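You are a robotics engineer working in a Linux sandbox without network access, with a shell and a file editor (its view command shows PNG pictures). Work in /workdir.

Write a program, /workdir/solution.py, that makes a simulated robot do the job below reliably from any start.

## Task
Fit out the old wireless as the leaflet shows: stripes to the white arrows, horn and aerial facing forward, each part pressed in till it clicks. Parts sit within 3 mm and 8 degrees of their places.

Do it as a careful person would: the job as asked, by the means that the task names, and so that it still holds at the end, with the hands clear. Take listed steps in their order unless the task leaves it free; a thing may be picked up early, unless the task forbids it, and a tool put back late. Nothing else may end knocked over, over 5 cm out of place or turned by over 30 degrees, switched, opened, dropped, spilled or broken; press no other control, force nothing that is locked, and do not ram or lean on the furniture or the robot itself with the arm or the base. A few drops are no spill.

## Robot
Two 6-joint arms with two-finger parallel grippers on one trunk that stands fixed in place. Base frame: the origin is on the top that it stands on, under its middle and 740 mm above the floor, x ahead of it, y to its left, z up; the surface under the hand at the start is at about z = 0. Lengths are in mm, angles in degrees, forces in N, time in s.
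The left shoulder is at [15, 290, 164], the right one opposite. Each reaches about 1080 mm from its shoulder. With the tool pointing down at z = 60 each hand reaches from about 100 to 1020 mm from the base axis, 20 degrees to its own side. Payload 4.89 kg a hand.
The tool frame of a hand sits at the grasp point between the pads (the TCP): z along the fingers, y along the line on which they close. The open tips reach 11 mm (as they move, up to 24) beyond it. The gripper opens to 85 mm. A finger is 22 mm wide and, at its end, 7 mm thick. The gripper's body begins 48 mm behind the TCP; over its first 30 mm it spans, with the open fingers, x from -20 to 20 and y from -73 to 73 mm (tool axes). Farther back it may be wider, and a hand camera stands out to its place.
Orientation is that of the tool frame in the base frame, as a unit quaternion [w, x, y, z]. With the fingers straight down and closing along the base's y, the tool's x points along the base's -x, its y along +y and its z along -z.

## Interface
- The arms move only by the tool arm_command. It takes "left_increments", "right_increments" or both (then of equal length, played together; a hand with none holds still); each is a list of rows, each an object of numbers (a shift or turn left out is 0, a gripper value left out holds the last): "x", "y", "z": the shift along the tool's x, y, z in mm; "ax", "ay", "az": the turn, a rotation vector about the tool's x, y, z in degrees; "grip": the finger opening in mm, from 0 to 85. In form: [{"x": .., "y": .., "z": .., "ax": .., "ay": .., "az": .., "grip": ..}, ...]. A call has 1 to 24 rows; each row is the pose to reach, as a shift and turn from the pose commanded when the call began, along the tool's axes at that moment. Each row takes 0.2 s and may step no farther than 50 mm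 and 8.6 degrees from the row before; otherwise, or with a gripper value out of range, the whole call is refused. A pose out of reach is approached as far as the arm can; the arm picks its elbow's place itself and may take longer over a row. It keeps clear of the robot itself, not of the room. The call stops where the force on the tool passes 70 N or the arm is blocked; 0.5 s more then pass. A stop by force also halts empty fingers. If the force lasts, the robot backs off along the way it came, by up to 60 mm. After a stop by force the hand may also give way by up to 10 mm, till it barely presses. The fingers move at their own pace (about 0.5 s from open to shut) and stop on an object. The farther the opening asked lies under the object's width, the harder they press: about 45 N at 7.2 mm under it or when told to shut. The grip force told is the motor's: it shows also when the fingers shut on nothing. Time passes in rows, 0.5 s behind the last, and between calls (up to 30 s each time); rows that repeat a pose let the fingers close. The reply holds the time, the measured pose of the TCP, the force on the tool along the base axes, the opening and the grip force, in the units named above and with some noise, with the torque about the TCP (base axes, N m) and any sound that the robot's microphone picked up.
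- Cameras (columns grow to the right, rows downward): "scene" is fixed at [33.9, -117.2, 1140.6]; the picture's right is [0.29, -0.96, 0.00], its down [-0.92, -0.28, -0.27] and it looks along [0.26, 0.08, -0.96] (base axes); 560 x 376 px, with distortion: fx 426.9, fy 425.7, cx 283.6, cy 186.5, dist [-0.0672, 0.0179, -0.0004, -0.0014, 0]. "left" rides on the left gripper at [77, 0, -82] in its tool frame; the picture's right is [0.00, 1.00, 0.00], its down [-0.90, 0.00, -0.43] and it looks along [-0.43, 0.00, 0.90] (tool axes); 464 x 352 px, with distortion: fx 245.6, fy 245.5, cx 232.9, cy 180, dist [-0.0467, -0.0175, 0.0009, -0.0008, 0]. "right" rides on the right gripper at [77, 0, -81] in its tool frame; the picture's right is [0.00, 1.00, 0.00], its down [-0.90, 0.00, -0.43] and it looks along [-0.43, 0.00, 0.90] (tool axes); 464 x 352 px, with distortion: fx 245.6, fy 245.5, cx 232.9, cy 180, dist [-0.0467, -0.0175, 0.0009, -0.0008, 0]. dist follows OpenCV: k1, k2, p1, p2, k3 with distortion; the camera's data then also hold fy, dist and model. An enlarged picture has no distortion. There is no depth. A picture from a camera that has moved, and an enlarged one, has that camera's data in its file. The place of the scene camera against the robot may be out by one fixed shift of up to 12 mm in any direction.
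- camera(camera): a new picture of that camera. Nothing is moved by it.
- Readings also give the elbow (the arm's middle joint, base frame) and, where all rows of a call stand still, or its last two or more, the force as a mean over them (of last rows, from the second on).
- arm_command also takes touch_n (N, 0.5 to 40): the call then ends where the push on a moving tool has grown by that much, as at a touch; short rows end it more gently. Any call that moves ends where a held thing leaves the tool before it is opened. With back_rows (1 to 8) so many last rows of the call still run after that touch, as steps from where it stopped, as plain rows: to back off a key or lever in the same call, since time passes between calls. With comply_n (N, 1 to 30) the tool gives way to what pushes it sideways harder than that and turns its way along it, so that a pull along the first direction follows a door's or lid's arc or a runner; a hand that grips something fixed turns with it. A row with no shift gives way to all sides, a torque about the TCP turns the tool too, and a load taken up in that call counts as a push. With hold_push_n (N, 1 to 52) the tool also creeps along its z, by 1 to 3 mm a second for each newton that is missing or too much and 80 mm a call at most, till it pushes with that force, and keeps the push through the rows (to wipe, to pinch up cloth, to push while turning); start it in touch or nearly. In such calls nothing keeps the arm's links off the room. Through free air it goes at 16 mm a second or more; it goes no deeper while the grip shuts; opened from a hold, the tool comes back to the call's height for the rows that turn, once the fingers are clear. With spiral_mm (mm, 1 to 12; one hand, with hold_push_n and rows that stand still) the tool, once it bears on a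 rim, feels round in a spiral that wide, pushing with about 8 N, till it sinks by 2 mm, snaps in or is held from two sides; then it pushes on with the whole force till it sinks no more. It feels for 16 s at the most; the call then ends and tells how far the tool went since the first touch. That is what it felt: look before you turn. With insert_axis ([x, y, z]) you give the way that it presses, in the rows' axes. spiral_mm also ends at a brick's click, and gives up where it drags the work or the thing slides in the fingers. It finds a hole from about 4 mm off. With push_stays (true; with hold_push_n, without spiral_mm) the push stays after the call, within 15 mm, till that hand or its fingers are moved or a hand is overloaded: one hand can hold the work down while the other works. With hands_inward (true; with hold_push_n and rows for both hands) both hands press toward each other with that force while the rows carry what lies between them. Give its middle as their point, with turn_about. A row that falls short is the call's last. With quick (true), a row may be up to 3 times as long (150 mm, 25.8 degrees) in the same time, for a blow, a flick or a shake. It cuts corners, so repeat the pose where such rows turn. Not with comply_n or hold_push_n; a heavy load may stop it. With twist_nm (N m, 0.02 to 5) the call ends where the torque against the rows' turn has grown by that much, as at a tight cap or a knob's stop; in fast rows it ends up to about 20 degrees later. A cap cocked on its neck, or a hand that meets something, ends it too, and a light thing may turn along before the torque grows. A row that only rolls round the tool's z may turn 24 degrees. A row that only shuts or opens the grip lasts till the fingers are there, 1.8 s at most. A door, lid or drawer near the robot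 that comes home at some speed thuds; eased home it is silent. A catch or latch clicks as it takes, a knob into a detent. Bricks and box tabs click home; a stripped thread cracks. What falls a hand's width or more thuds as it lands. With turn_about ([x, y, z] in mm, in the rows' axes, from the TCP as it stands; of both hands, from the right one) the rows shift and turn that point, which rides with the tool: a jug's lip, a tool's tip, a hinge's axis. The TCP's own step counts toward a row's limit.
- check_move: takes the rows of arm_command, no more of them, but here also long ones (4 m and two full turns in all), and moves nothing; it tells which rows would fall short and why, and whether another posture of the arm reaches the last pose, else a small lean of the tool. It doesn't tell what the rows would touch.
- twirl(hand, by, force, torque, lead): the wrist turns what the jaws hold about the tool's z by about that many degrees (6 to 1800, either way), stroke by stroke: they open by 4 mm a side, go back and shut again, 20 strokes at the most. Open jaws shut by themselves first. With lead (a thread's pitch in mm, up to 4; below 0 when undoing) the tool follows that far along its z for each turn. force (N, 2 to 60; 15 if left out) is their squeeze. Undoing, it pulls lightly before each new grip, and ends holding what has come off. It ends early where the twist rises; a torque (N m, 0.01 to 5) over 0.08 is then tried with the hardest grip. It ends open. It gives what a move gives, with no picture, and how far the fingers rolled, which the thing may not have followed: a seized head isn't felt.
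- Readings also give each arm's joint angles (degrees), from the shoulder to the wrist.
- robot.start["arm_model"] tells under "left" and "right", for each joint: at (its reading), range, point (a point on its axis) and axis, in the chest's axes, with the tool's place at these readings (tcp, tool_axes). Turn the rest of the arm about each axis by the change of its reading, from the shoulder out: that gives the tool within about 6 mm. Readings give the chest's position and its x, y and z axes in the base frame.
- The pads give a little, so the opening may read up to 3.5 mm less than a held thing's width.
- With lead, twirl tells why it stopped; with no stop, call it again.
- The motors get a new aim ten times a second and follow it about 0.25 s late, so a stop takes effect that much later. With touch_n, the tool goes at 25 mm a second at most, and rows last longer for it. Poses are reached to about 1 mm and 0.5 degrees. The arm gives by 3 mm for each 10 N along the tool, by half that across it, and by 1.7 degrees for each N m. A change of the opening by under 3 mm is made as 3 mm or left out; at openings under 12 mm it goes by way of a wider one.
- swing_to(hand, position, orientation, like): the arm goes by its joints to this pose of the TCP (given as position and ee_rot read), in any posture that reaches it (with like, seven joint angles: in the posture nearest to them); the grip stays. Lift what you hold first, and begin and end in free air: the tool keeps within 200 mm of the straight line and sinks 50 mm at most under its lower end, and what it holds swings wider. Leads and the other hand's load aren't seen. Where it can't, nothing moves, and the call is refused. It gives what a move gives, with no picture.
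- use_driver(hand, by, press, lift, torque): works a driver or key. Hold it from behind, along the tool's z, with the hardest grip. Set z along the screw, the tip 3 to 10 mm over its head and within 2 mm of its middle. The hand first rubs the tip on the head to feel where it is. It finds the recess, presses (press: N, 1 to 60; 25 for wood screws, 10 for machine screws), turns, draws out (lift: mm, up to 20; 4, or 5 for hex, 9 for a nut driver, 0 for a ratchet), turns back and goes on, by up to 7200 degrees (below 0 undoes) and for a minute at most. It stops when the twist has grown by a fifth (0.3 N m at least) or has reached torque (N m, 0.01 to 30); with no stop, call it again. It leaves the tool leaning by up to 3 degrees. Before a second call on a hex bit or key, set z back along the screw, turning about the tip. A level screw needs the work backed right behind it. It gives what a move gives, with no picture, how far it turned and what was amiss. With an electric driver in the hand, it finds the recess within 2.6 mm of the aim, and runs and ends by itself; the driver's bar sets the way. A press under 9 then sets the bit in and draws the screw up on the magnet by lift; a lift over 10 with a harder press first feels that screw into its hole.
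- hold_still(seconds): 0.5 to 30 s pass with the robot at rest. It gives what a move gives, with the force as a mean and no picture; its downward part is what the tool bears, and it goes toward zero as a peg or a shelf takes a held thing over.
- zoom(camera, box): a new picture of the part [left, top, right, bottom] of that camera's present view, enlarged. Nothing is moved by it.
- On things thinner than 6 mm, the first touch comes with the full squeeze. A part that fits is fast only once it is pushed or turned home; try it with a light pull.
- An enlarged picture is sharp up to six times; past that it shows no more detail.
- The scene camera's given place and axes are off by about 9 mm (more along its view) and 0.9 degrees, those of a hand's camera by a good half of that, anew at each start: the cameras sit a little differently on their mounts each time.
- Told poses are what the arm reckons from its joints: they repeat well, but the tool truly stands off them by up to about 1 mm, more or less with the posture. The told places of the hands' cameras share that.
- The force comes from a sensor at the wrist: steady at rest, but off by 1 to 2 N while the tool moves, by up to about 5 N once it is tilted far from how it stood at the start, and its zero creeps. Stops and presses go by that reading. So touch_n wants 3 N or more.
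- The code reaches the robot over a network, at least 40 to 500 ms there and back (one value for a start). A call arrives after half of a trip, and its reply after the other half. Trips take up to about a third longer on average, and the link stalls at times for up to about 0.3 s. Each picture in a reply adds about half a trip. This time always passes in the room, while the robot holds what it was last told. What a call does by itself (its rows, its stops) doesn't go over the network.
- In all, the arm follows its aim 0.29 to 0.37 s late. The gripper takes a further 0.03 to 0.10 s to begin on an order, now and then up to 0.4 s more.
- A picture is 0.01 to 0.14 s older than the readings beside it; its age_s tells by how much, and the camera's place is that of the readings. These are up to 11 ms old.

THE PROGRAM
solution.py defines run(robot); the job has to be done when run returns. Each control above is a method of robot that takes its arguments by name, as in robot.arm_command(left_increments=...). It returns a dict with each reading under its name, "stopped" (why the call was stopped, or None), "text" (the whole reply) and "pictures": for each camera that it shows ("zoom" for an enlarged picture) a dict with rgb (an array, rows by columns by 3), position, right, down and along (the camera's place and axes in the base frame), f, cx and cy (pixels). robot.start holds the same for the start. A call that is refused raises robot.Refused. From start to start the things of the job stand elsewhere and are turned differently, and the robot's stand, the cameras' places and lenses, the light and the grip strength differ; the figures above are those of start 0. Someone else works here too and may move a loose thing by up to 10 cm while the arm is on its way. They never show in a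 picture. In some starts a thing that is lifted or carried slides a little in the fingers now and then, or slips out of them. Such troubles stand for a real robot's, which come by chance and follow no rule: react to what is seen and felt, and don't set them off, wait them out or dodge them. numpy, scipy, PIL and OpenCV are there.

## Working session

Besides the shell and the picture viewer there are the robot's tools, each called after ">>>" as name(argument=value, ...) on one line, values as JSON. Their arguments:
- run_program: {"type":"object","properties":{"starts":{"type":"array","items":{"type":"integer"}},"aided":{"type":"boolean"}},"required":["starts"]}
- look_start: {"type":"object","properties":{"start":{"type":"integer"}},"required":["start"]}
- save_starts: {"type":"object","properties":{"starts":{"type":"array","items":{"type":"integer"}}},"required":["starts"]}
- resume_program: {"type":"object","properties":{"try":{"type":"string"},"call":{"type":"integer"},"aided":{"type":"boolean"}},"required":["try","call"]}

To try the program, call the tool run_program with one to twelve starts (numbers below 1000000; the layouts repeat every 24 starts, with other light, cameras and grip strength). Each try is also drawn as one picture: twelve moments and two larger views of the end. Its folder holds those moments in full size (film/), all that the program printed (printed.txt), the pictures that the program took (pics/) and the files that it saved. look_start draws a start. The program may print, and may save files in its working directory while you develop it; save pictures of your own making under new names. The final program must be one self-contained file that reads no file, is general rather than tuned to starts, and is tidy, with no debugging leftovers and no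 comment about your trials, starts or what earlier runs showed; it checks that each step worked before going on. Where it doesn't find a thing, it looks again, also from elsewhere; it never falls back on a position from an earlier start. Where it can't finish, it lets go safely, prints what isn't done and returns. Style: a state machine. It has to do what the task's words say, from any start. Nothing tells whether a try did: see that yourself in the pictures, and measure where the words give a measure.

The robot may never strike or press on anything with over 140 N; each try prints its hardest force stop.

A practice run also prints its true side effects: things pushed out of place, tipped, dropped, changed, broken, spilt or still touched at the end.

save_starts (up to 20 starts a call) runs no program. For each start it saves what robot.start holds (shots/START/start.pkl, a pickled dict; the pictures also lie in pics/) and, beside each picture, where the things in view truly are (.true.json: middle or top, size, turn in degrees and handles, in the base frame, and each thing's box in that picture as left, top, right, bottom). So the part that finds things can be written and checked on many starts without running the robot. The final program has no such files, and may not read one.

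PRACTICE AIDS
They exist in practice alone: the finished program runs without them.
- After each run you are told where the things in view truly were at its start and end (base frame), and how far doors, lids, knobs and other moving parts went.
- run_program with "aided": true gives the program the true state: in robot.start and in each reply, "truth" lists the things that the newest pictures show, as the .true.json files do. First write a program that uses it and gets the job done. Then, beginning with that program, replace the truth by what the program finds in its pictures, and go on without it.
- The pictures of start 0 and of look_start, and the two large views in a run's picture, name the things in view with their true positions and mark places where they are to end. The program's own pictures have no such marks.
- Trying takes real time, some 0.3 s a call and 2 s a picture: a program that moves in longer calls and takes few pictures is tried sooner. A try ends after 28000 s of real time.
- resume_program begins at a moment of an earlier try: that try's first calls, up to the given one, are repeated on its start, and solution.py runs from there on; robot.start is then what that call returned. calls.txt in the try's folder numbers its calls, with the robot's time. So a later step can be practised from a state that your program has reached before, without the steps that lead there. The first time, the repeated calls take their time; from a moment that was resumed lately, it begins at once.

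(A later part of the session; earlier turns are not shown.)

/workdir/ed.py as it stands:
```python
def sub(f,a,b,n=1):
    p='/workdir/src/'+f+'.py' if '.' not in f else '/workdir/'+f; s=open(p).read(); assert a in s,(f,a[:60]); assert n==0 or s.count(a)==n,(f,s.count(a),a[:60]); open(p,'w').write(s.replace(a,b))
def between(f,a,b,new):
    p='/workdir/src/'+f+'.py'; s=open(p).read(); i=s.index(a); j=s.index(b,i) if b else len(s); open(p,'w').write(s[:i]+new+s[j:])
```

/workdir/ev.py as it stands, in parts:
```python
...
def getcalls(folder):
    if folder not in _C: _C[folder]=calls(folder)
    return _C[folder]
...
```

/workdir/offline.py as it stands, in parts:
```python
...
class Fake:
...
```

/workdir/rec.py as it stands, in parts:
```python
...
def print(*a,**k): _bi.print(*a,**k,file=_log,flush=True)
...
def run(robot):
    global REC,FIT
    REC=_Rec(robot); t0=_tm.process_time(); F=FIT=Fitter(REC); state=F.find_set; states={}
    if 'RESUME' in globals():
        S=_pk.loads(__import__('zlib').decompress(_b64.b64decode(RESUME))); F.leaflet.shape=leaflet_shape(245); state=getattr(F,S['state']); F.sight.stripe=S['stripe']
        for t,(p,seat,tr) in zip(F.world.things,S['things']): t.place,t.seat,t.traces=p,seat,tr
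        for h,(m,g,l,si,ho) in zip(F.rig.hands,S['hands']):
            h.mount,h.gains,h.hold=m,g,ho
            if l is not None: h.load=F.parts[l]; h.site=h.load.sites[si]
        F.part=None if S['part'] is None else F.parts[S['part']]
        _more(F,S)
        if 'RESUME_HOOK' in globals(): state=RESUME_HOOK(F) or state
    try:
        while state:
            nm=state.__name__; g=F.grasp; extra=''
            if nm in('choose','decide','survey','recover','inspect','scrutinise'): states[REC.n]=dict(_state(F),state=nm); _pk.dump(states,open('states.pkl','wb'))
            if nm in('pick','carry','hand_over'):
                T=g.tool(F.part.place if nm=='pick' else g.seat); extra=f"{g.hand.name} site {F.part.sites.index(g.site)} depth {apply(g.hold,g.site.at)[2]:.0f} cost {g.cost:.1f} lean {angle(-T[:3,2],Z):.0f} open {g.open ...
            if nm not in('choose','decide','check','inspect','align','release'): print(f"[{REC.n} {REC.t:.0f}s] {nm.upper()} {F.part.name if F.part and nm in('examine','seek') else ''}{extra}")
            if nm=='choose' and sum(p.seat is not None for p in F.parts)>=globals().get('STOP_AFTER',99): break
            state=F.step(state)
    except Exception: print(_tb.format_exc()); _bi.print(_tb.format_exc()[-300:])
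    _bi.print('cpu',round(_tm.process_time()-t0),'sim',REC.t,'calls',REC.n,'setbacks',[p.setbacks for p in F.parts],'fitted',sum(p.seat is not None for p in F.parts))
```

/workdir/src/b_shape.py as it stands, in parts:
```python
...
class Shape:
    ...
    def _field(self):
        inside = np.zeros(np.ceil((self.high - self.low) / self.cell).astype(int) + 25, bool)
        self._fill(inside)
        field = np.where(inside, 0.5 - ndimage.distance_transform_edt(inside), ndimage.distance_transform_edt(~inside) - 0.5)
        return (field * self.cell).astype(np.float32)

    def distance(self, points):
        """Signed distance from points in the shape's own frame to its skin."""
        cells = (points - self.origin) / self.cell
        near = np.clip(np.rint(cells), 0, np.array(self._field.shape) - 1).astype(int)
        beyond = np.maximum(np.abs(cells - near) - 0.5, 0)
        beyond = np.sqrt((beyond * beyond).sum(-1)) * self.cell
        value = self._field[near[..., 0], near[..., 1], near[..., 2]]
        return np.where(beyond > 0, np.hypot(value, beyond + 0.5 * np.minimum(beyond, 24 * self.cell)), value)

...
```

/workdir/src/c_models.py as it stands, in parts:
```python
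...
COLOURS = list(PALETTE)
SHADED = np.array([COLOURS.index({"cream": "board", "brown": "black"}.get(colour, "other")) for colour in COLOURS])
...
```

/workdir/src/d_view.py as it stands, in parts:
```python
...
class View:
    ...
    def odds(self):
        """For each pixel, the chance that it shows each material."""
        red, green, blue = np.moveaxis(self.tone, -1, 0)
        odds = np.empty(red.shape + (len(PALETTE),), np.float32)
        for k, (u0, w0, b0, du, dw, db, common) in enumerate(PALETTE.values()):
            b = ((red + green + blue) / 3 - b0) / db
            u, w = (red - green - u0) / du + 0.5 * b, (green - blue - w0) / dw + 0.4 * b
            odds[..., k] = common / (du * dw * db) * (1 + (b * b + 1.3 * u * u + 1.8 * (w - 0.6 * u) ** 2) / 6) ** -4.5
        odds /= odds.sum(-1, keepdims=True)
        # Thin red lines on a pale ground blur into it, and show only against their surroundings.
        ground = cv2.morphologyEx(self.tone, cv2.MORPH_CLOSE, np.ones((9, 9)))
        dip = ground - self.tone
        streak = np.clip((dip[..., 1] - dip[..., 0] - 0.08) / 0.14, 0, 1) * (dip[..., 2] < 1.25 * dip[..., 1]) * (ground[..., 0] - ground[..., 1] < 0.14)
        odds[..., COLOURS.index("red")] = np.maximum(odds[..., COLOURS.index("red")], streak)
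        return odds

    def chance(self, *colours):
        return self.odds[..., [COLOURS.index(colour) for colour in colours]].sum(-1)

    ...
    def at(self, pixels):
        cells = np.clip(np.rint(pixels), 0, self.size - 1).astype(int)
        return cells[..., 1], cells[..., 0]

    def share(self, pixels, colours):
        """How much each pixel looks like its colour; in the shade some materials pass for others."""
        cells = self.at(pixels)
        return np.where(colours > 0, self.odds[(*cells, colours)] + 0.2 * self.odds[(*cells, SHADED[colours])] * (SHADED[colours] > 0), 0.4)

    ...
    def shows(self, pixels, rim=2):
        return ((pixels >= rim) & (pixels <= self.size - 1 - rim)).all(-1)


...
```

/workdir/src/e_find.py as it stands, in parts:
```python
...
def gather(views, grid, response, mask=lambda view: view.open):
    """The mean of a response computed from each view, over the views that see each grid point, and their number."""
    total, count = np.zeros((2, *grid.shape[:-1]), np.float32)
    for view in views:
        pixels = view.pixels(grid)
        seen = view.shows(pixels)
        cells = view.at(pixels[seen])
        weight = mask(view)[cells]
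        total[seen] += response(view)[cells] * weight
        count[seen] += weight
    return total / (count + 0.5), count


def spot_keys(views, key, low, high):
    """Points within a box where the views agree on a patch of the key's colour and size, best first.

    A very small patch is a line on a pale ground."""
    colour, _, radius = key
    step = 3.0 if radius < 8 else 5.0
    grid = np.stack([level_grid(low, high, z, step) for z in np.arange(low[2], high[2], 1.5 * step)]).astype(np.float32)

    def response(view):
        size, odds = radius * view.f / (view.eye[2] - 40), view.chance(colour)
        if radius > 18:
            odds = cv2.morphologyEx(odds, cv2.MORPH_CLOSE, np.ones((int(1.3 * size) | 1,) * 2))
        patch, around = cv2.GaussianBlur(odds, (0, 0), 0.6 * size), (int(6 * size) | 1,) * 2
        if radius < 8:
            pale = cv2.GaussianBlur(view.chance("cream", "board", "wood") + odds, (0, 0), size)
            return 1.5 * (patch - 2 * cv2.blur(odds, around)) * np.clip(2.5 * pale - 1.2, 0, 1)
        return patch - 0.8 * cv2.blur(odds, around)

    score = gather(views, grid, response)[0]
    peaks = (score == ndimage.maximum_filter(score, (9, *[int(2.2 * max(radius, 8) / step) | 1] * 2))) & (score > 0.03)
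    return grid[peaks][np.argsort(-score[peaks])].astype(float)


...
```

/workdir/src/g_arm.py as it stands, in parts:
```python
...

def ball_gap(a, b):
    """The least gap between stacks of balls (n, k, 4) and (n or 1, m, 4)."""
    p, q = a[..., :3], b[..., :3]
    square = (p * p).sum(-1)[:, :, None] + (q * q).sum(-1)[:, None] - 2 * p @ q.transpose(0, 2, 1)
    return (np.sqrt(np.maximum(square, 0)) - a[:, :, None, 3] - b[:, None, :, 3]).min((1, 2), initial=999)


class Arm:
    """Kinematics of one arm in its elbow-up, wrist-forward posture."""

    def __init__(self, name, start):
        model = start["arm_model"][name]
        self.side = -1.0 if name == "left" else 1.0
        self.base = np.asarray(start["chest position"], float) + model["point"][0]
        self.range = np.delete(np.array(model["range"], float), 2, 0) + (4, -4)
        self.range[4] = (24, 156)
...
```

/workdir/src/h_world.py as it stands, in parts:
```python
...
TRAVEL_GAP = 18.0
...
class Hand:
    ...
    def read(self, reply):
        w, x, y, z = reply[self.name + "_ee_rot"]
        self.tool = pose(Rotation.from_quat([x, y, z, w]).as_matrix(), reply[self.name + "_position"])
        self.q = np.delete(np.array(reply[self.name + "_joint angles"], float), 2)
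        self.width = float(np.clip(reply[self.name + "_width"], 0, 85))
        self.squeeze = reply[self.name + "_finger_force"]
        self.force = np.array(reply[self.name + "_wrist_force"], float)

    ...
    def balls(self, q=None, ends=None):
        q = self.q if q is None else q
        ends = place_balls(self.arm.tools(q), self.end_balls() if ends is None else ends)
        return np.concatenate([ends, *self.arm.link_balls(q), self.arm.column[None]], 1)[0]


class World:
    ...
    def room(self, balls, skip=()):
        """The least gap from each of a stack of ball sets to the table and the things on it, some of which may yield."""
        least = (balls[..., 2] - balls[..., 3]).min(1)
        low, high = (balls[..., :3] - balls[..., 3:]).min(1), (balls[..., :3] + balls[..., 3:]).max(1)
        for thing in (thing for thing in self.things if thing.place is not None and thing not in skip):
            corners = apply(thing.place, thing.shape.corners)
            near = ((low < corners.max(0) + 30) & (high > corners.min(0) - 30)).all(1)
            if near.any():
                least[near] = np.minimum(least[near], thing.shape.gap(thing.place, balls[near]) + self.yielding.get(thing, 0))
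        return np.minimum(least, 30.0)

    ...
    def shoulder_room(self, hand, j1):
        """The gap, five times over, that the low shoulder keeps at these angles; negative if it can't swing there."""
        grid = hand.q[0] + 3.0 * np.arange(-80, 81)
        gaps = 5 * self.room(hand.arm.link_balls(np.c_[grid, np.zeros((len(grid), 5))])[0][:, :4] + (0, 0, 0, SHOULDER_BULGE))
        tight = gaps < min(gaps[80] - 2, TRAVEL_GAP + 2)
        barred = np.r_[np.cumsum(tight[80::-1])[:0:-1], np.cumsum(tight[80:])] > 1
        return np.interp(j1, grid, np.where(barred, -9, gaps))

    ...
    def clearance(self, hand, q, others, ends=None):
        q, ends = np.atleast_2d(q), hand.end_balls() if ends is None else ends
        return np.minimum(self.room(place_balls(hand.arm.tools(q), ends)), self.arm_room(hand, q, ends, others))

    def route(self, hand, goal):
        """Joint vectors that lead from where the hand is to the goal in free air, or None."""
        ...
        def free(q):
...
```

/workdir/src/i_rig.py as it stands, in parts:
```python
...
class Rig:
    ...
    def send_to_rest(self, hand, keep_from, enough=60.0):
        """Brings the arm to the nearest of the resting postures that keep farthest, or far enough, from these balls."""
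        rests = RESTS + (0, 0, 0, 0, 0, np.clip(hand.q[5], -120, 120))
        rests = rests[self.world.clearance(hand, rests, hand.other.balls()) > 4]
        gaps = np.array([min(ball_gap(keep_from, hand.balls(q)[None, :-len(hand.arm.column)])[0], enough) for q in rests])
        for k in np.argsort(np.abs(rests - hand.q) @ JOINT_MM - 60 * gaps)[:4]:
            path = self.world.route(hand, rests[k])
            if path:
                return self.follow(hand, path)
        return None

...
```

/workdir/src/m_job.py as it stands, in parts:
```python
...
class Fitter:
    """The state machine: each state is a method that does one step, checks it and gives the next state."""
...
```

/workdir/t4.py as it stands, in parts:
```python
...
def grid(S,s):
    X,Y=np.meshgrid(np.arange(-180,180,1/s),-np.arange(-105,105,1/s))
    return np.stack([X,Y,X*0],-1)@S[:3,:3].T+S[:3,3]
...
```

```bash
cd /workdir; for s in 3 6 10; do echo == $s; tail -3 runs/016_start$s/log.txt | cut -c1-200; tail -5 runs/016_start$s/printed.txt | cut -c1-300; tail -2 runs/016_start$s/calls.txt | cut -c1-200; done; echo == 5; head -30 runs/016_start5/log.txt | cut -c1-150
```

```text
== 3
   [87] find green coil [ 339. -183.   60.]
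   [87] find output valve [260. 462.  27.]
   [87] find large knob [ 269. -317.   24.]
86 214.0 s arm_command
87 214.2 s zoom
== 6
[0 0s] FIND_SET 
[49 92s] SURVEY 
86 161.0 s arm_command
87 161.1 s zoom
== 10
[0 0s] FIND_SET 
[32 84s] SURVEY 
71 159.6 s hold_still
72 159.8 s zoom
== 5
[0 0s] FIND_SET 
The wireless: there is no place to look from
[89 387s] FIND_SET 
The wireless: there is no place to look from
[183 799s] FIND_SET 
The wireless: there is no place to look from
[271 1073s] FIND_SET 
The wireless: there is no place to look from
[358 1362s] FIND_SET 
The wireless: there is no place to look from
[446 1635s] FIND_SET 
The wireless: there is no place to look from
[534 1907s] FIND_SET 
The wireless: there is no place to look from
[622 2163s] FIND_SET 
The wireless: there is no place to look from
[708 2414s] FIND_SET 
The wireless: there is no place to look from
[796 2672s] FIND_SET 
The wireless: there is no place to look from
[883 2940s] GIVE_UP 
[883 2940s] FINISH 
[884 2943s] REPORT 
Not fitted: radio valve, radio valve, radio valve, output valve, red coil, yellow coil, green coil, large knob, small knob, small knob, horn, aerial
```

```bash
cd /workdir; ls -la runs/016_start6 runs/016_start10 runs/016_start3 | head -50; free -m; nproc; cat /sys/fs/cgroup/memory.max /sys/fs/cgroup/memory.peak /sys/fs/cgroup/memory.events 2>/dev/null; df -h /workdir | tail -1
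```

```text
runs/016_start10:
total 10460
drwxr-xr-x  4 agent agent    4096 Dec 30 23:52 .
drwxr-xr-x 46 agent agent    4096 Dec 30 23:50 ..
-rw-r--r--  1 agent agent 8700010 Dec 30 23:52 calls.pkl
-rw-r--r--  1 agent agent    1396 Jan  1  1970 calls.txt
-rw-r--r--  1 agent agent       0 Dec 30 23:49 events.pkl
drwxr-xr-x  2 agent agent    4096 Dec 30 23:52 film
-rw-r--r--  1 agent agent 1786358 Jan  1  1970 film.png
-rw-r--r--  1 agent agent      34 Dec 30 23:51 log.txt
drwxr-xr-x  2 agent agent    4096 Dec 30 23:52 pics
-rw-r--r--  1 agent agent       0 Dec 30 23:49 printed.txt
-rw-r--r--  1 agent agent  137740 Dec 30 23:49 solution.py
-rw-r--r--  1 agent agent   48898 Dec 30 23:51 states.pkl

runs/016_start3:
total 11824
drwxr-xr-x  4 agent agent    4096 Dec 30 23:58 .
drwxr-xr-x 46 agent agent    4096 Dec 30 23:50 ..
-rw-r--r--  1 agent agent 9977903 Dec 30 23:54 calls.pkl
-rw-r--r--  1 agent agent    1692 Jan  1  1970 calls.txt
-rw-r--r--  1 agent agent   51138 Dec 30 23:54 events.pkl
drwxr-xr-x  2 agent agent    4096 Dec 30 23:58 film
-rw-r--r--  1 agent agent 1853864 Jan  1  1970 film.png
-rw-r--r--  1 agent agent     600 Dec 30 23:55 log.txt
drwxr-xr-x  2 agent agent    4096 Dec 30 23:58 pics
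-rw-r--r--  1 agent agent       0 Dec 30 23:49 printed.txt
-rw-r--r--  1 agent agent  137740 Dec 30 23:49 solution.py
-rw-r--r--  1 agent agent   48898 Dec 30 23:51 states.pkl

runs/016_start6:
total 9672
drwxr-xr-x  4 agent agent    4096 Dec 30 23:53 .
drwxr-xr-x 46 agent agent    4096 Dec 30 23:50 ..
-rw-r--r--  1 agent agent 8039019 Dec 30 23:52 calls.pkl
-rw-r--r--  1 agent agent    1720 Jan  1  1970 calls.txt
-rw-r--r--  1 agent agent       0 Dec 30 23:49 events.pkl
drwxr-xr-x  2 agent agent    4096 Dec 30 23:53 film
-rw-r--r--  1 agent agent 1647158 Jan  1  1970 film.png
-rw-r--r--  1 agent agent      34 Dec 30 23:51 log.txt
drwxr-xr-x  2 agent agent    4096 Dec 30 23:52 pics
-rw-r--r--  1 agent agent       0 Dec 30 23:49 printed.txt
-rw-r--r--  1 agent agent  137740 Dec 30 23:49 solution.py
-rw-r--r--  1 agent agent   48898 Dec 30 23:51 states.pkl
               total        used        free      shared  buff/cache   available
Mem:            3984         349        3535          13         329        3635
Swap:              0           0           0
2
/dev/vda        252G  4.7G   77G   6% /
```

```bash
cd /workdir; (dmesg 2>/dev/null | grep -i -E "oom|killed" | tail -4); python cl.py 016_start5 1 14 | cut -c1-150; python cl.py 016_start5 80 89 | cut -c1-150;  cat > t42.py <<'EOF'
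from ev import *
from offline import Fake
C=getcalls('runs/016_start5')
for k in (0,88):
    F=Fitter(Fake(5)); r=C[k][2]; F.rig.read(r)
    for h in F.rig.hands: j=np.arange(-90,91,15.); print(h.name,h.q.round(),F.world.shoulder_room(h,j).round(),F.world.clearance(h,h.q,h.other.balls()))
EOF
python t42.py
```

```text
1 l 6  {} t2 [344.8, 20.0, 345.9] yaw89.9 lean25.0 F [-0.4, -0.5, 0.4] w 85.2 0.1  
2 camera left 
3 l 15  {} t8 [393.7, -78.5, 261.1] yaw170.1 lean20.1 F [-0.4, 0.0, 1.1] w 85.2 0.2  
4 zoom left 
5 l 16  {} t13 [367.1, 25.1, 266.3] yaw70.3 lean0.1 F [0.3, 0.3, 0.1] w 85.2 0.0  
6 zoom left 
7 l 24  {} t20 [335.5, 43.9, 262.1] yaw-90.2 lean19.9 F [-0.1, -1.2, 0.5] w 85.2 0.1  
8 zoom left 
9 l 24  {} t26 [234.3, 29.5, 256.4] yaw80.6 lean14.8 F [0.5, -0.5, 0.5] w 85.2 0.2  
10 l 9  {} t28 [209.1, 26.9, 261.6] yaw129.7 lean19.9 F [0.0, -0.1, 1.0] w 85.2 0.1  
11 zoom left 
12 l 22  {} t34 [195.7, 4.5, 261.9] yaw-10.0 lean19.8 F [0.2, -0.4, -1.0] w 85.2 0.1  
13 zoom left 
14 l 17  {} t39 [205.7, -122.9, 309.7] yaw-109.9 lean24.8 F [-0.1, 0.4, -0.1] w 85.2 0.1  
80 l 3  {} t340 [10.6, 239.3, 670.5] yaw-89.4 lean0.0 F [-0.1, -0.6, 0.7] w 85.2 0.0  
81 l 3  {} t344 [10.2, 237.6, 670.3] yaw-89.4 lean0.0 F [0.0, -0.4, 0.3] w 85.2 0.1  
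82 l 10  {} t351 [248.2, 251.2, 654.4] yaw-39.4 lean0.4 F [-0.5, -0.1, 0.3] w 85.2 0.0  
83 l 10  {} t357 [10.2, 237.4, 670.2] yaw-89.9 lean0.2 F [0.1, -0.2, 0.1] w 85.2 0.0  
84 l 3  {} t362 [10.4, 237.2, 671.1] yaw-89.8 lean0.5 F [-0.6, -0.2, 0.1] w 85.2 0.1  
85 l 3  {} t364 [10.2, 238.7, 670.0] yaw-89.8 lean0.2 F [0.0, -0.2, 0.0] w 85.2 0.1  
86 l 3  {} t377 [10.4, 238.7, 671.0] yaw-89.8 lean0.1 F [-0.6, 0.1, 0.2] w 85.2 0.0  
87 l 3  {} t380 [10.1, 237.2, 670.8] yaw-89.8 lean0.1 F [-0.1, -0.2, 0.2] w 85.2 0.0  
88 l 3  {} t384 [10.6, 238.1, 670.2] yaw-89.8 lean0.1 F [-0.2, 0.0, 0.1] w 85.2 0.2  
89 l 3  {} t387 [10.3, 238.1, 670.7] yaw-89.9 lean0.5 F [-0.4, -0.1, -0.3] w 85.2 0.0  
left [43. 10. 82. 92. 90. 43.] [ -9.  -9.  -9.  -9.  -9.  -9.  12.  58.  94. 126. 149. 150. 150.] [24.]
right [-45.  -9.  93.  84.  90. -44.] [-495. -495. -495. -495. -375. -185.   16.   58.   94.  126.  149.  150.  150.] [-495.]
left [  60.  -20.   47.   27.   90. -120.] [ -9.  -9.  -9.  -9.  -9.  -9.  18.  58.  94. 126. 149. 150. 150.] [24.]
right [-45.  -9.  93.  84.  90. -44.] [-495. -495. -495. -495. -375. -185.   16.   58.   94.  126.  149.  150.  150.] [-495.]
```

```bash
cd /workdir; cat > x1.py <<'EOF'
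from ed import *
between('h_world','''        tight = gaps < min(gaps[80] - 2''','''        return np.interp(j1''','''        out = np.argmin(np.abs(grid - hand.q[0]) + 999 * (gaps < TRAVEL_GAP + 4))
        if out != 80:
            gaps[min(out, 79):max(out, 81) + 1] = TRAVEL_GAP + 4
        tight = gaps < TRAVEL_GAP + 2
        barred = np.r_[np.cumsum(tight[80::-1])[:0:-1], np.cumsum(tight[80:])] > 1
''')
sub('h_world','''negative if it can't swing there."""''','''negative if it can't swing there.

        Where it stands too close to something already, the shortest way out counts as free."""''')
sub('i_rig','''            path = self.world.route(hand, rests[k])
            if path:''','''            if np.abs(rests[k] - hand.q).max() < 3:
                break
            path = self.world.route(hand, rests[k])
            if path:''')
# memory
between('g_arm','def ball_gap(','class Arm','''def ball_gap(a, b):
    """The least gap between stacks of balls (n, k, 4) and (n or 1, m, 4)."""
    count = 1 + 200000 // (a.shape[1] * b.shape[1] + 1)
    if len(a) > count:
        return np.concatenate([ball_gap(a[k:k + count], b[k:k + count] if len(b) > 1 else b) for k in range(0, len(a), count)])
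    p, q = a[..., :3], b[..., :3]
    square = (p * p).sum(-1)[:, :, None] + (q * q).sum(-1)[:, None] - 2 * p @ q.transpose(0, 2, 1)
    return (np.sqrt(np.maximum(square, 0)) - a[:, :, None, 3] - b[:, None, :, 3]).min((1, 2), initial=999)


''')
sub('h_world','''        least = (balls[..., 2] - balls[..., 3]).min(1)
''','''        if balls.size > 400000 and len(balls) > 1:
            return np.concatenate([self.room(half, skip) for half in np.array_split(balls, 2)])
        least = (balls[..., 2] - balls[..., 3]).min(1)
''')
between('b_shape','''        field = np.where(inside, 0.5 -''','''    def distance(''','''        field, across = np.zeros(inside.shape, np.float32), np.indices(inside.shape[1:])
        for sign, cells in ((-1, inside), (1, ~inside)):
            nearest = ndimage.distance_transform_edt(cells, return_distances=False, return_indices=True)
            for k, layer in enumerate(cells):
                field[k] += layer * sign * (np.sqrt((nearest[0, k] - k) ** 2 + ((nearest[1:, k] - across) ** 2).sum(0)) - 0.5)
            del nearest
        return field * np.float32(self.cell)

''')
sub('d_view','''        return odds

    def chance(self, *colours):
        return self.odds[..., [COLOURS.index(colour) for colour in colours]].sum(-1)''','''        return np.rint(255 * odds).astype(np.uint8)

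    def chance(self, *colours):
        return self.odds[..., [COLOURS.index(colour) for colour in colours]].sum(-1, np.float32) / 255''')
sub('d_view','the chance that it shows each material.','the chance in 255 that it shows each material.')
sub('d_view','''        return np.where(colours > 0, self.odds[(*cells, colours)] + 0.2 * self.odds[(*cells, SHADED[colours])] * (SHADED[colours] > 0), 0.4)''',
'''        return np.where(colours > 0, (self.odds[(*cells, colours)] + 0.2 * self.odds[(*cells, SHADED[colours])] * (SHADED[colours] > 0)) / 255, 0.4)''')
between('e_find','''    total, count = np.zeros((2, *grid.shape[:-1]), np.float32)''','''def spot_keys(''','''    points = grid.reshape(-1, 3)
    total, count = np.zeros((2, len(points)), np.float32)
    for view in views:
        values, weights = response(view), mask(view)
        for first in range(0, len(points), 100000):
            pixels = view.pixels(points[first:first + 100000])
            seen = np.flatnonzero(view.shows(pixels))
            cells = view.at(pixels[seen])
            total[first + seen] += values[cells] * weights[cells]
            count[first + seen] += weights[cells]
    return (total / (count + 0.5)).reshape(grid.shape[:-1]), count.reshape(grid.shape[:-1])


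''')
sub('rec.py',"""_bi.print('cpu',""","""_bi.print('MB',__import__('resource').getrusage(0).ru_maxrss//1024,'cpu',""")
EOF
python x1.py; python t42.py; grep -v "stop:\|height\|set True\|heard" runs/016_start7/log.txt | awk '/EXAMINE/{f=1} f' | cut -c1-150 | head -64
```

```text
left [43. 10. 82. 92. 90. 43.] [ -9.  -9.  -9.  -9.  -9.  -9.  12.  58.  94. 126. 149. 150. 150.] [24.]
right [-45.  -9.  93.  84.  90. -44.] [ -9.  -9.  -9.  22.  22.  22.  22.  58.  94. 126. 149. 150. 150.] [22.]
left [  60.  -20.   47.   27.   90. -120.] [ -9.  -9.  -9.  -9.  -9.  -9.  18.  58.  94. 126. 149. 150. 150.] [24.]
right [-45.  -9.  93.  84.  90. -44.] [ -9.  -9.  -9.  22.  22.  22.  22.  58.  94. 126. 149. 150. 150.] [22.]
[162 566s] EXAMINE radio valve
   [169] study radio valve q0.60 at [513. 351.  15.] err[ 0.2 -0.5 -0.6] tilt 86/86 yaw 24/-1
   [175] stripe 0.72 views 5 elev -25
[175 604s] PICK left site 0 depth 13 cost 3.7 lean 4 open 48 w 85.0
   [179] last look d[ 0.4 -0.4 -0.7] r[0.2 0.3 0. ] err[-0.2  0.1 -1.2] tilt 86/86 yaw 2/-1
   [184] track 1v q0.19 s0.00 d[ 0. -0.  0.] r[0. 0. 0.] err[-1.   2.8 10.2] tilt 86/58 yaw 2/-44
[184 640s] SCRUTINISE 
   [190] track 2v q0.54 s1.00 d[ 9.4 -4.   2.9] r[-10.4 -26.4  -2.2] err[0.3 0.3 0.2] tilt 71/71 yaw -40/-40
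[190 655s] LAY_DOWN 
radio valve: it had to be laid down to be taken anew
[195 678s] RECOVER 
[196 679s] EXAMINE radio valve
   [200] study radio valve q0.54 at [436. 404.  62.] err[-0.  -0.1 -0.7] tilt 0/0 yaw -129/-81
   [209] stripe 0.84 views 5 elev 0
[209 723s] PICK left site 0 depth 5 cost 0.4 lean 0 open 48 w 46.4
   [212] last look d[ 0.6 -0.1  0.2] r[ 0.1 -0.1  0. ] err[-0.1 -0.7 -0.5] tilt 0/0 yaw -81/-81
   [217] track 1v q0.44 s0.75 d[ 0.1  0.3 -0.9] r[0.  0.1 0.1] err[-0.1  0.  -0.5] tilt 0/0 yaw -81/-81
[217 748s] CARRY left site 0 depth 6 cost 0.2 lean 0 open 40 w 34.4
   [229] track 2v q0.55 s1.30 d[0.2 0.1 0.6] r[-0.1 -0.2  0. ] err[-0.6 -0.3 -0.2] tilt 0/0 yaw -176/-177
[229 775s] PRESS 
   [237] check q0.42 d[ 0.2 -0.   0.4] r[-0.1  0.1 -0. ] err[-0.3 -0.3 -0.5] tilt 0/0 yaw -176/-176
[237 797s] EXAMINE radio valve
   [242] study radio valve q0.63 at [217. 418.  25.] err[-0.4  0.2 -2. ] tilt 88/86 yaw 15/124
   [244] stripe 0.89 views 3 elev 11
[244 816s] PICK right site 2 depth 17 cost 3.7 lean 2 open 39 w 85.0
   [257] last look d[ 0.4 -1.1 -0. ] r[0.7 2.2 0. ] err[ 0.5 -0.2 -1.4] tilt 86/86 yaw 128/124
radio valve: the fingers did not get hold of it
[263 868s] RECOVER 
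[264 869s] REVIEW 
[273 890s] EXAMINE radio valve
   [279] study radio valve q0.60 at [541. 292.  14.] err[ 0.7 -1.  -2.1] tilt 85/86 yaw -10/-10
   [287] stripe 0.63 views 5 elev -19
[287 928s] PICK right site 2 depth 16 cost 3.7 lean 3 open 39 w 39.2
   [292] last look d[ 0.2  0.4 -0.1] r[0.2 0.5 0. ] err[ 1.1 -0.9 -2.1] tilt 86/86 yaw -14/-10
   [297] track 1v q0.41 s0.00 d[-0.3  0.   0.5] r[-0.2 -0.8 -0. ] err[ 0.7 -0.8 -1. ] tilt 84/85 yaw -17/-11
[297 963s] HAND_OVER left site 0 depth 10 cost 0.5 lean 0 open 46 w 26.0
   [305] track 2v q0.45 s0.00 d[0.6 0.1 0.2] r[ 0.2  0.8 -0.2] err[-1.4 -0.9 -0.2] tilt 50/50 yaw -140/-135
   [312] track 1v q0.41 s0.00 d[-0.1 -0.6 -0.8] r[-0.3  0.2  0. ] err[-0.6 -0.4 -0.9] tilt 49/50 yaw -140/-135
[312 1000s] CARRY left site 0 depth 11 cost 0.4 lean 1 open 40 w 34.4
   [321] track 2v q0.56 s0.00 d[-1.6  0.1  1.4] r[ 2.3  2.1 -0. ] err[-0.7  0.6 -0.1] tilt 3/4 yaw -176/-167
   [324] track 3v q0.58 s0.00 d[ 0.2  0.4 -0.2] r[ 0.4 -0.   0.6] err[-0.8  0.4 -0.3] tilt 3/4 yaw -176/-167
radio valve: it cannot be made out in the hand
[324 1023s] RECOVER 
[325 1027s] SCRUTINISE 
   [334] track 2v q0.55 s0.00 d[-0.6 -0.   0.1] r[ 0.5  0.  -0. ] err[-0.5 -0.8  0.4] tilt 7/7 yaw -10/-2
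   [336] stripe 1.15 views 3 elev 6
[336 1056s] CARRY left site 0 depth 10 cost 1.0 lean 3 open 40 w 34.4
   [345] track 2v q0.53 s0.00 d[0.9 0.2 0.4] r[-0.9  0.9 -0.6] err[-0.5  0.7 -0.1] tilt 1/0 yaw -177/-176
   [349] track 3v q0.52 s0.00 d[-0.2 -0.1 -0. ] r[ 0.1 -0.3 -0.6] err[-0.6  0.6 -0.2] tilt 1/0 yaw -178/-176
radio valve: it cannot be made out in the hand
[349 1082s] RECOVER 
[350 1085s] SCRUTINISE 
   [358] track 2v q0.51 s0.00 d[-0.7  0.   0. ] r[ 0.8 -0.7 -0.4] err[-0.5 -0.4 -0.2] tilt 7/7 yaw -3/-1
   [360] stripe 1.16 views 3 elev 2
[360 1113s] CARRY left site 0 depth 9 cost 1.0 lean 3 open 40 w 34.4
   [369] track 2v q0.54 s0.00 d[0.4 0.  0.1] r[-0.9  0.9 -0.6] err[-0.7 -0.2 -0.3] tilt 1/0 yaw -177/-176
   [373] track 3v q0.53 s0.00 d[ 0.1  0.2 -0.1] r[ 0.2 -0.4 -0.4] err[-0.7 -0.2 -0.4] tilt 1/0 yaw -177/-176
radio valve: it cannot be made out in the hand
[373 1139s] RECOVER 
[374 1142s] SCRUTINISE 
   [382] track 2v q0.51 s0.00 d[-0.7 -0.6 -0. ] r[ 0.7 -0.8 -0.3] err[-0.5 -0.5  0.6] tilt 8/7 yaw -2/-1
   [384] stripe 1.24 views 3 elev 2
[384 1171s] CARRY left site 0 depth 9 cost 0.9 lean 3 open 40 w 34.4
   [393] track 2v q0.54 s0.00 d[ 0.9  0.1 -0.4] r[-0.9  0.9 -0.5] err[-0.4  0.5 -0.4] tilt 1/1 yaw -177/-176
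```

```bash
cd /workdir; python cl.py 016_start7 257 263 | cut -c1-200; echo; grep -v "stop:\|height\|set True\|heard" runs/016_start8/log.txt | awk '/EXAMINE large/{f=1} f' | cut -c1-140 | grep -A3 -B1 "large" | head -40; grep "large" runs/016_start8/log.txt | head -3
```

```text
257 zoom right 
258 r 5  {'touch_n': 8} t860 [232.0, 438.9, 100.1] yaw148.8 lean2.0 F [0.8, 0.4, -0.2] w 39.2 0.0  
259 hold_still t862 
260 r 13  {'touch_n': 7} t863 [232.2, 438.7, 99.0] yaw148.8 lean2.0 F [1.1, -0.5, -0.1] w 39.2 0.1  
261 hold_still t865 
262 r 11  {'touch_n': 20} t866 [232.1, 438.7, 100.5] yaw148.8 lean2.0 F [0.7, -0.3, -0.6] w 39.2 0.1  
263 hold_still t868 

[425 1126s] EXAMINE large knob
   [430] study large knob q0.58 at [ 195. -421.   22.] err[ 0.3  0.1 -0.5] tilt 0/0 yaw -163/-163
[430 1140s] PICK left site 4 depth 17 cost 2.7 lean 8 open 48 w 20.8
   [435] last look d[-0.4 -0.3  0.6] r[-0.3  0.  -0.1] err[0.6 0.5 0.1] tilt 0/0 yaw -163/-163
large knob: the fingers did not get hold of it
[439 1163s] RECOVER 
[440 1164s] REVIEW 
[449 1185s] EXAMINE small knob
--
   [512] check q0.66 d[ 0.   0.3 -0.1] r[-0.4 -0.2 -2.2] err[0.1 0.1 0.8] tilt 0/0 yaw -7/-9
[512 1328s] EXAMINE large knob
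   [518] study large knob q0.57 at [ 195. -421.   23.] err[ 0.3  0.1 -0.3] tilt 0/0 yaw -163/-163
[518 1342s] PICK left site 4 depth 17 cost 2.7 lean 8 open 48 w 30.9
   [524] last look d[ 0.4 -0.4  0.6] r[-0.2  0.  -0.2] err[-0.2  0.3  0.2] tilt 0/0 yaw -163/-163
large knob: the fingers did not get hold of it
[528 1368s] RECOVER 
[529 1370s] REVIEW 
[536 1385s] EXAMINE large knob
   [542] study large knob q0.62 at [ 196. -420.   23.] err[0.8 0.6 0.3] tilt 0/0 yaw -163/-163
[542 1402s] PICK left site 1 depth 17 cost 2.7 lean 0 open 48 w 48.1
   [546] last look d[0.5 0.2 0. ] r[ 0. -0. -0.] err[0.3 0.3 0.3] tilt 0/0 yaw -163/-163
large knob: the fingers did not get hold of it
[550 1422s] RECOVER 
[551 1423s] REVIEW 
[560 1443s] EXAMINE large knob
   [566] study large knob q0.59 at [ 195. -420.   23.] err[0.5 0.8 0. ] tilt 0/0 yaw -163/-163
[566 1458s] PICK left site 0 depth 17 cost 2.9 lean 8 open 48 w 48.1
large knob: there is no free way
[576 1477s] RECOVER 
[577 1478s] EXAMINE large knob
   [582] study large knob q0.60 at [ 196. -421.   23.] err[0.6 0.3 0.4] tilt 0/0 yaw -163/-163
[582 1491s] PICK left site 0 depth 17 cost 2.8 lean 8 open 48 w 48.1
large knob: there is no free way
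[593 1510s] RECOVER 
[594 1512s] EXAMINE large knob
   [599] study large knob q0.59 at [ 196. -421.   23.] err[ 0.7  0.2 -0. ] tilt 0/0 yaw -163/-163
[599 1526s] PICK left site 0 depth 17 cost 2.9 lean 8 open 48 w 48.1
large knob: there is no free way
[609 1545s] RECOVER 
[610 1546s] EXAMINE large knob
   [80] find large knob [ 196. -420.   24.]
[425 1126s] EXAMINE large knob
   [430] study large knob q0.58 at [ 195. -421.   22.] err[ 0.3  0.1 -0.5] tilt 0/0 yaw -163/-163
```

```bash
cd /workdir && wc -l src/*.py && ls runs | tail -30
```

```text
    92 src/a_geom.py
   172 src/b_shape.py
    86 src/c_models.py
    80 src/c_parts.py
   125 src/d_view.py
   250 src/e_find.py
    68 src/e_fit.py
   114 src/f_set.py
   117 src/g_arm.py
   161 src/h_world.py
   185 src/i_rig.py
    58 src/j_calib.py
   286 src/k_plan.py
   197 src/l_sight.py
   445 src/m_job.py
  2436 total
008_start6
008_start7
008_start8
008_start9
009_start0
010_start0
011_start0
012_start0
012_start1
012_start2
013_start0
014_start0
014_start1
014_start2
014_start3
014_start4
014_start5
015_start3
016_start0
016_start1
016_start10
016_start11
016_start2
016_start3
016_start4
016_start5
016_start6
016_start7
016_start8
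016_start9
```

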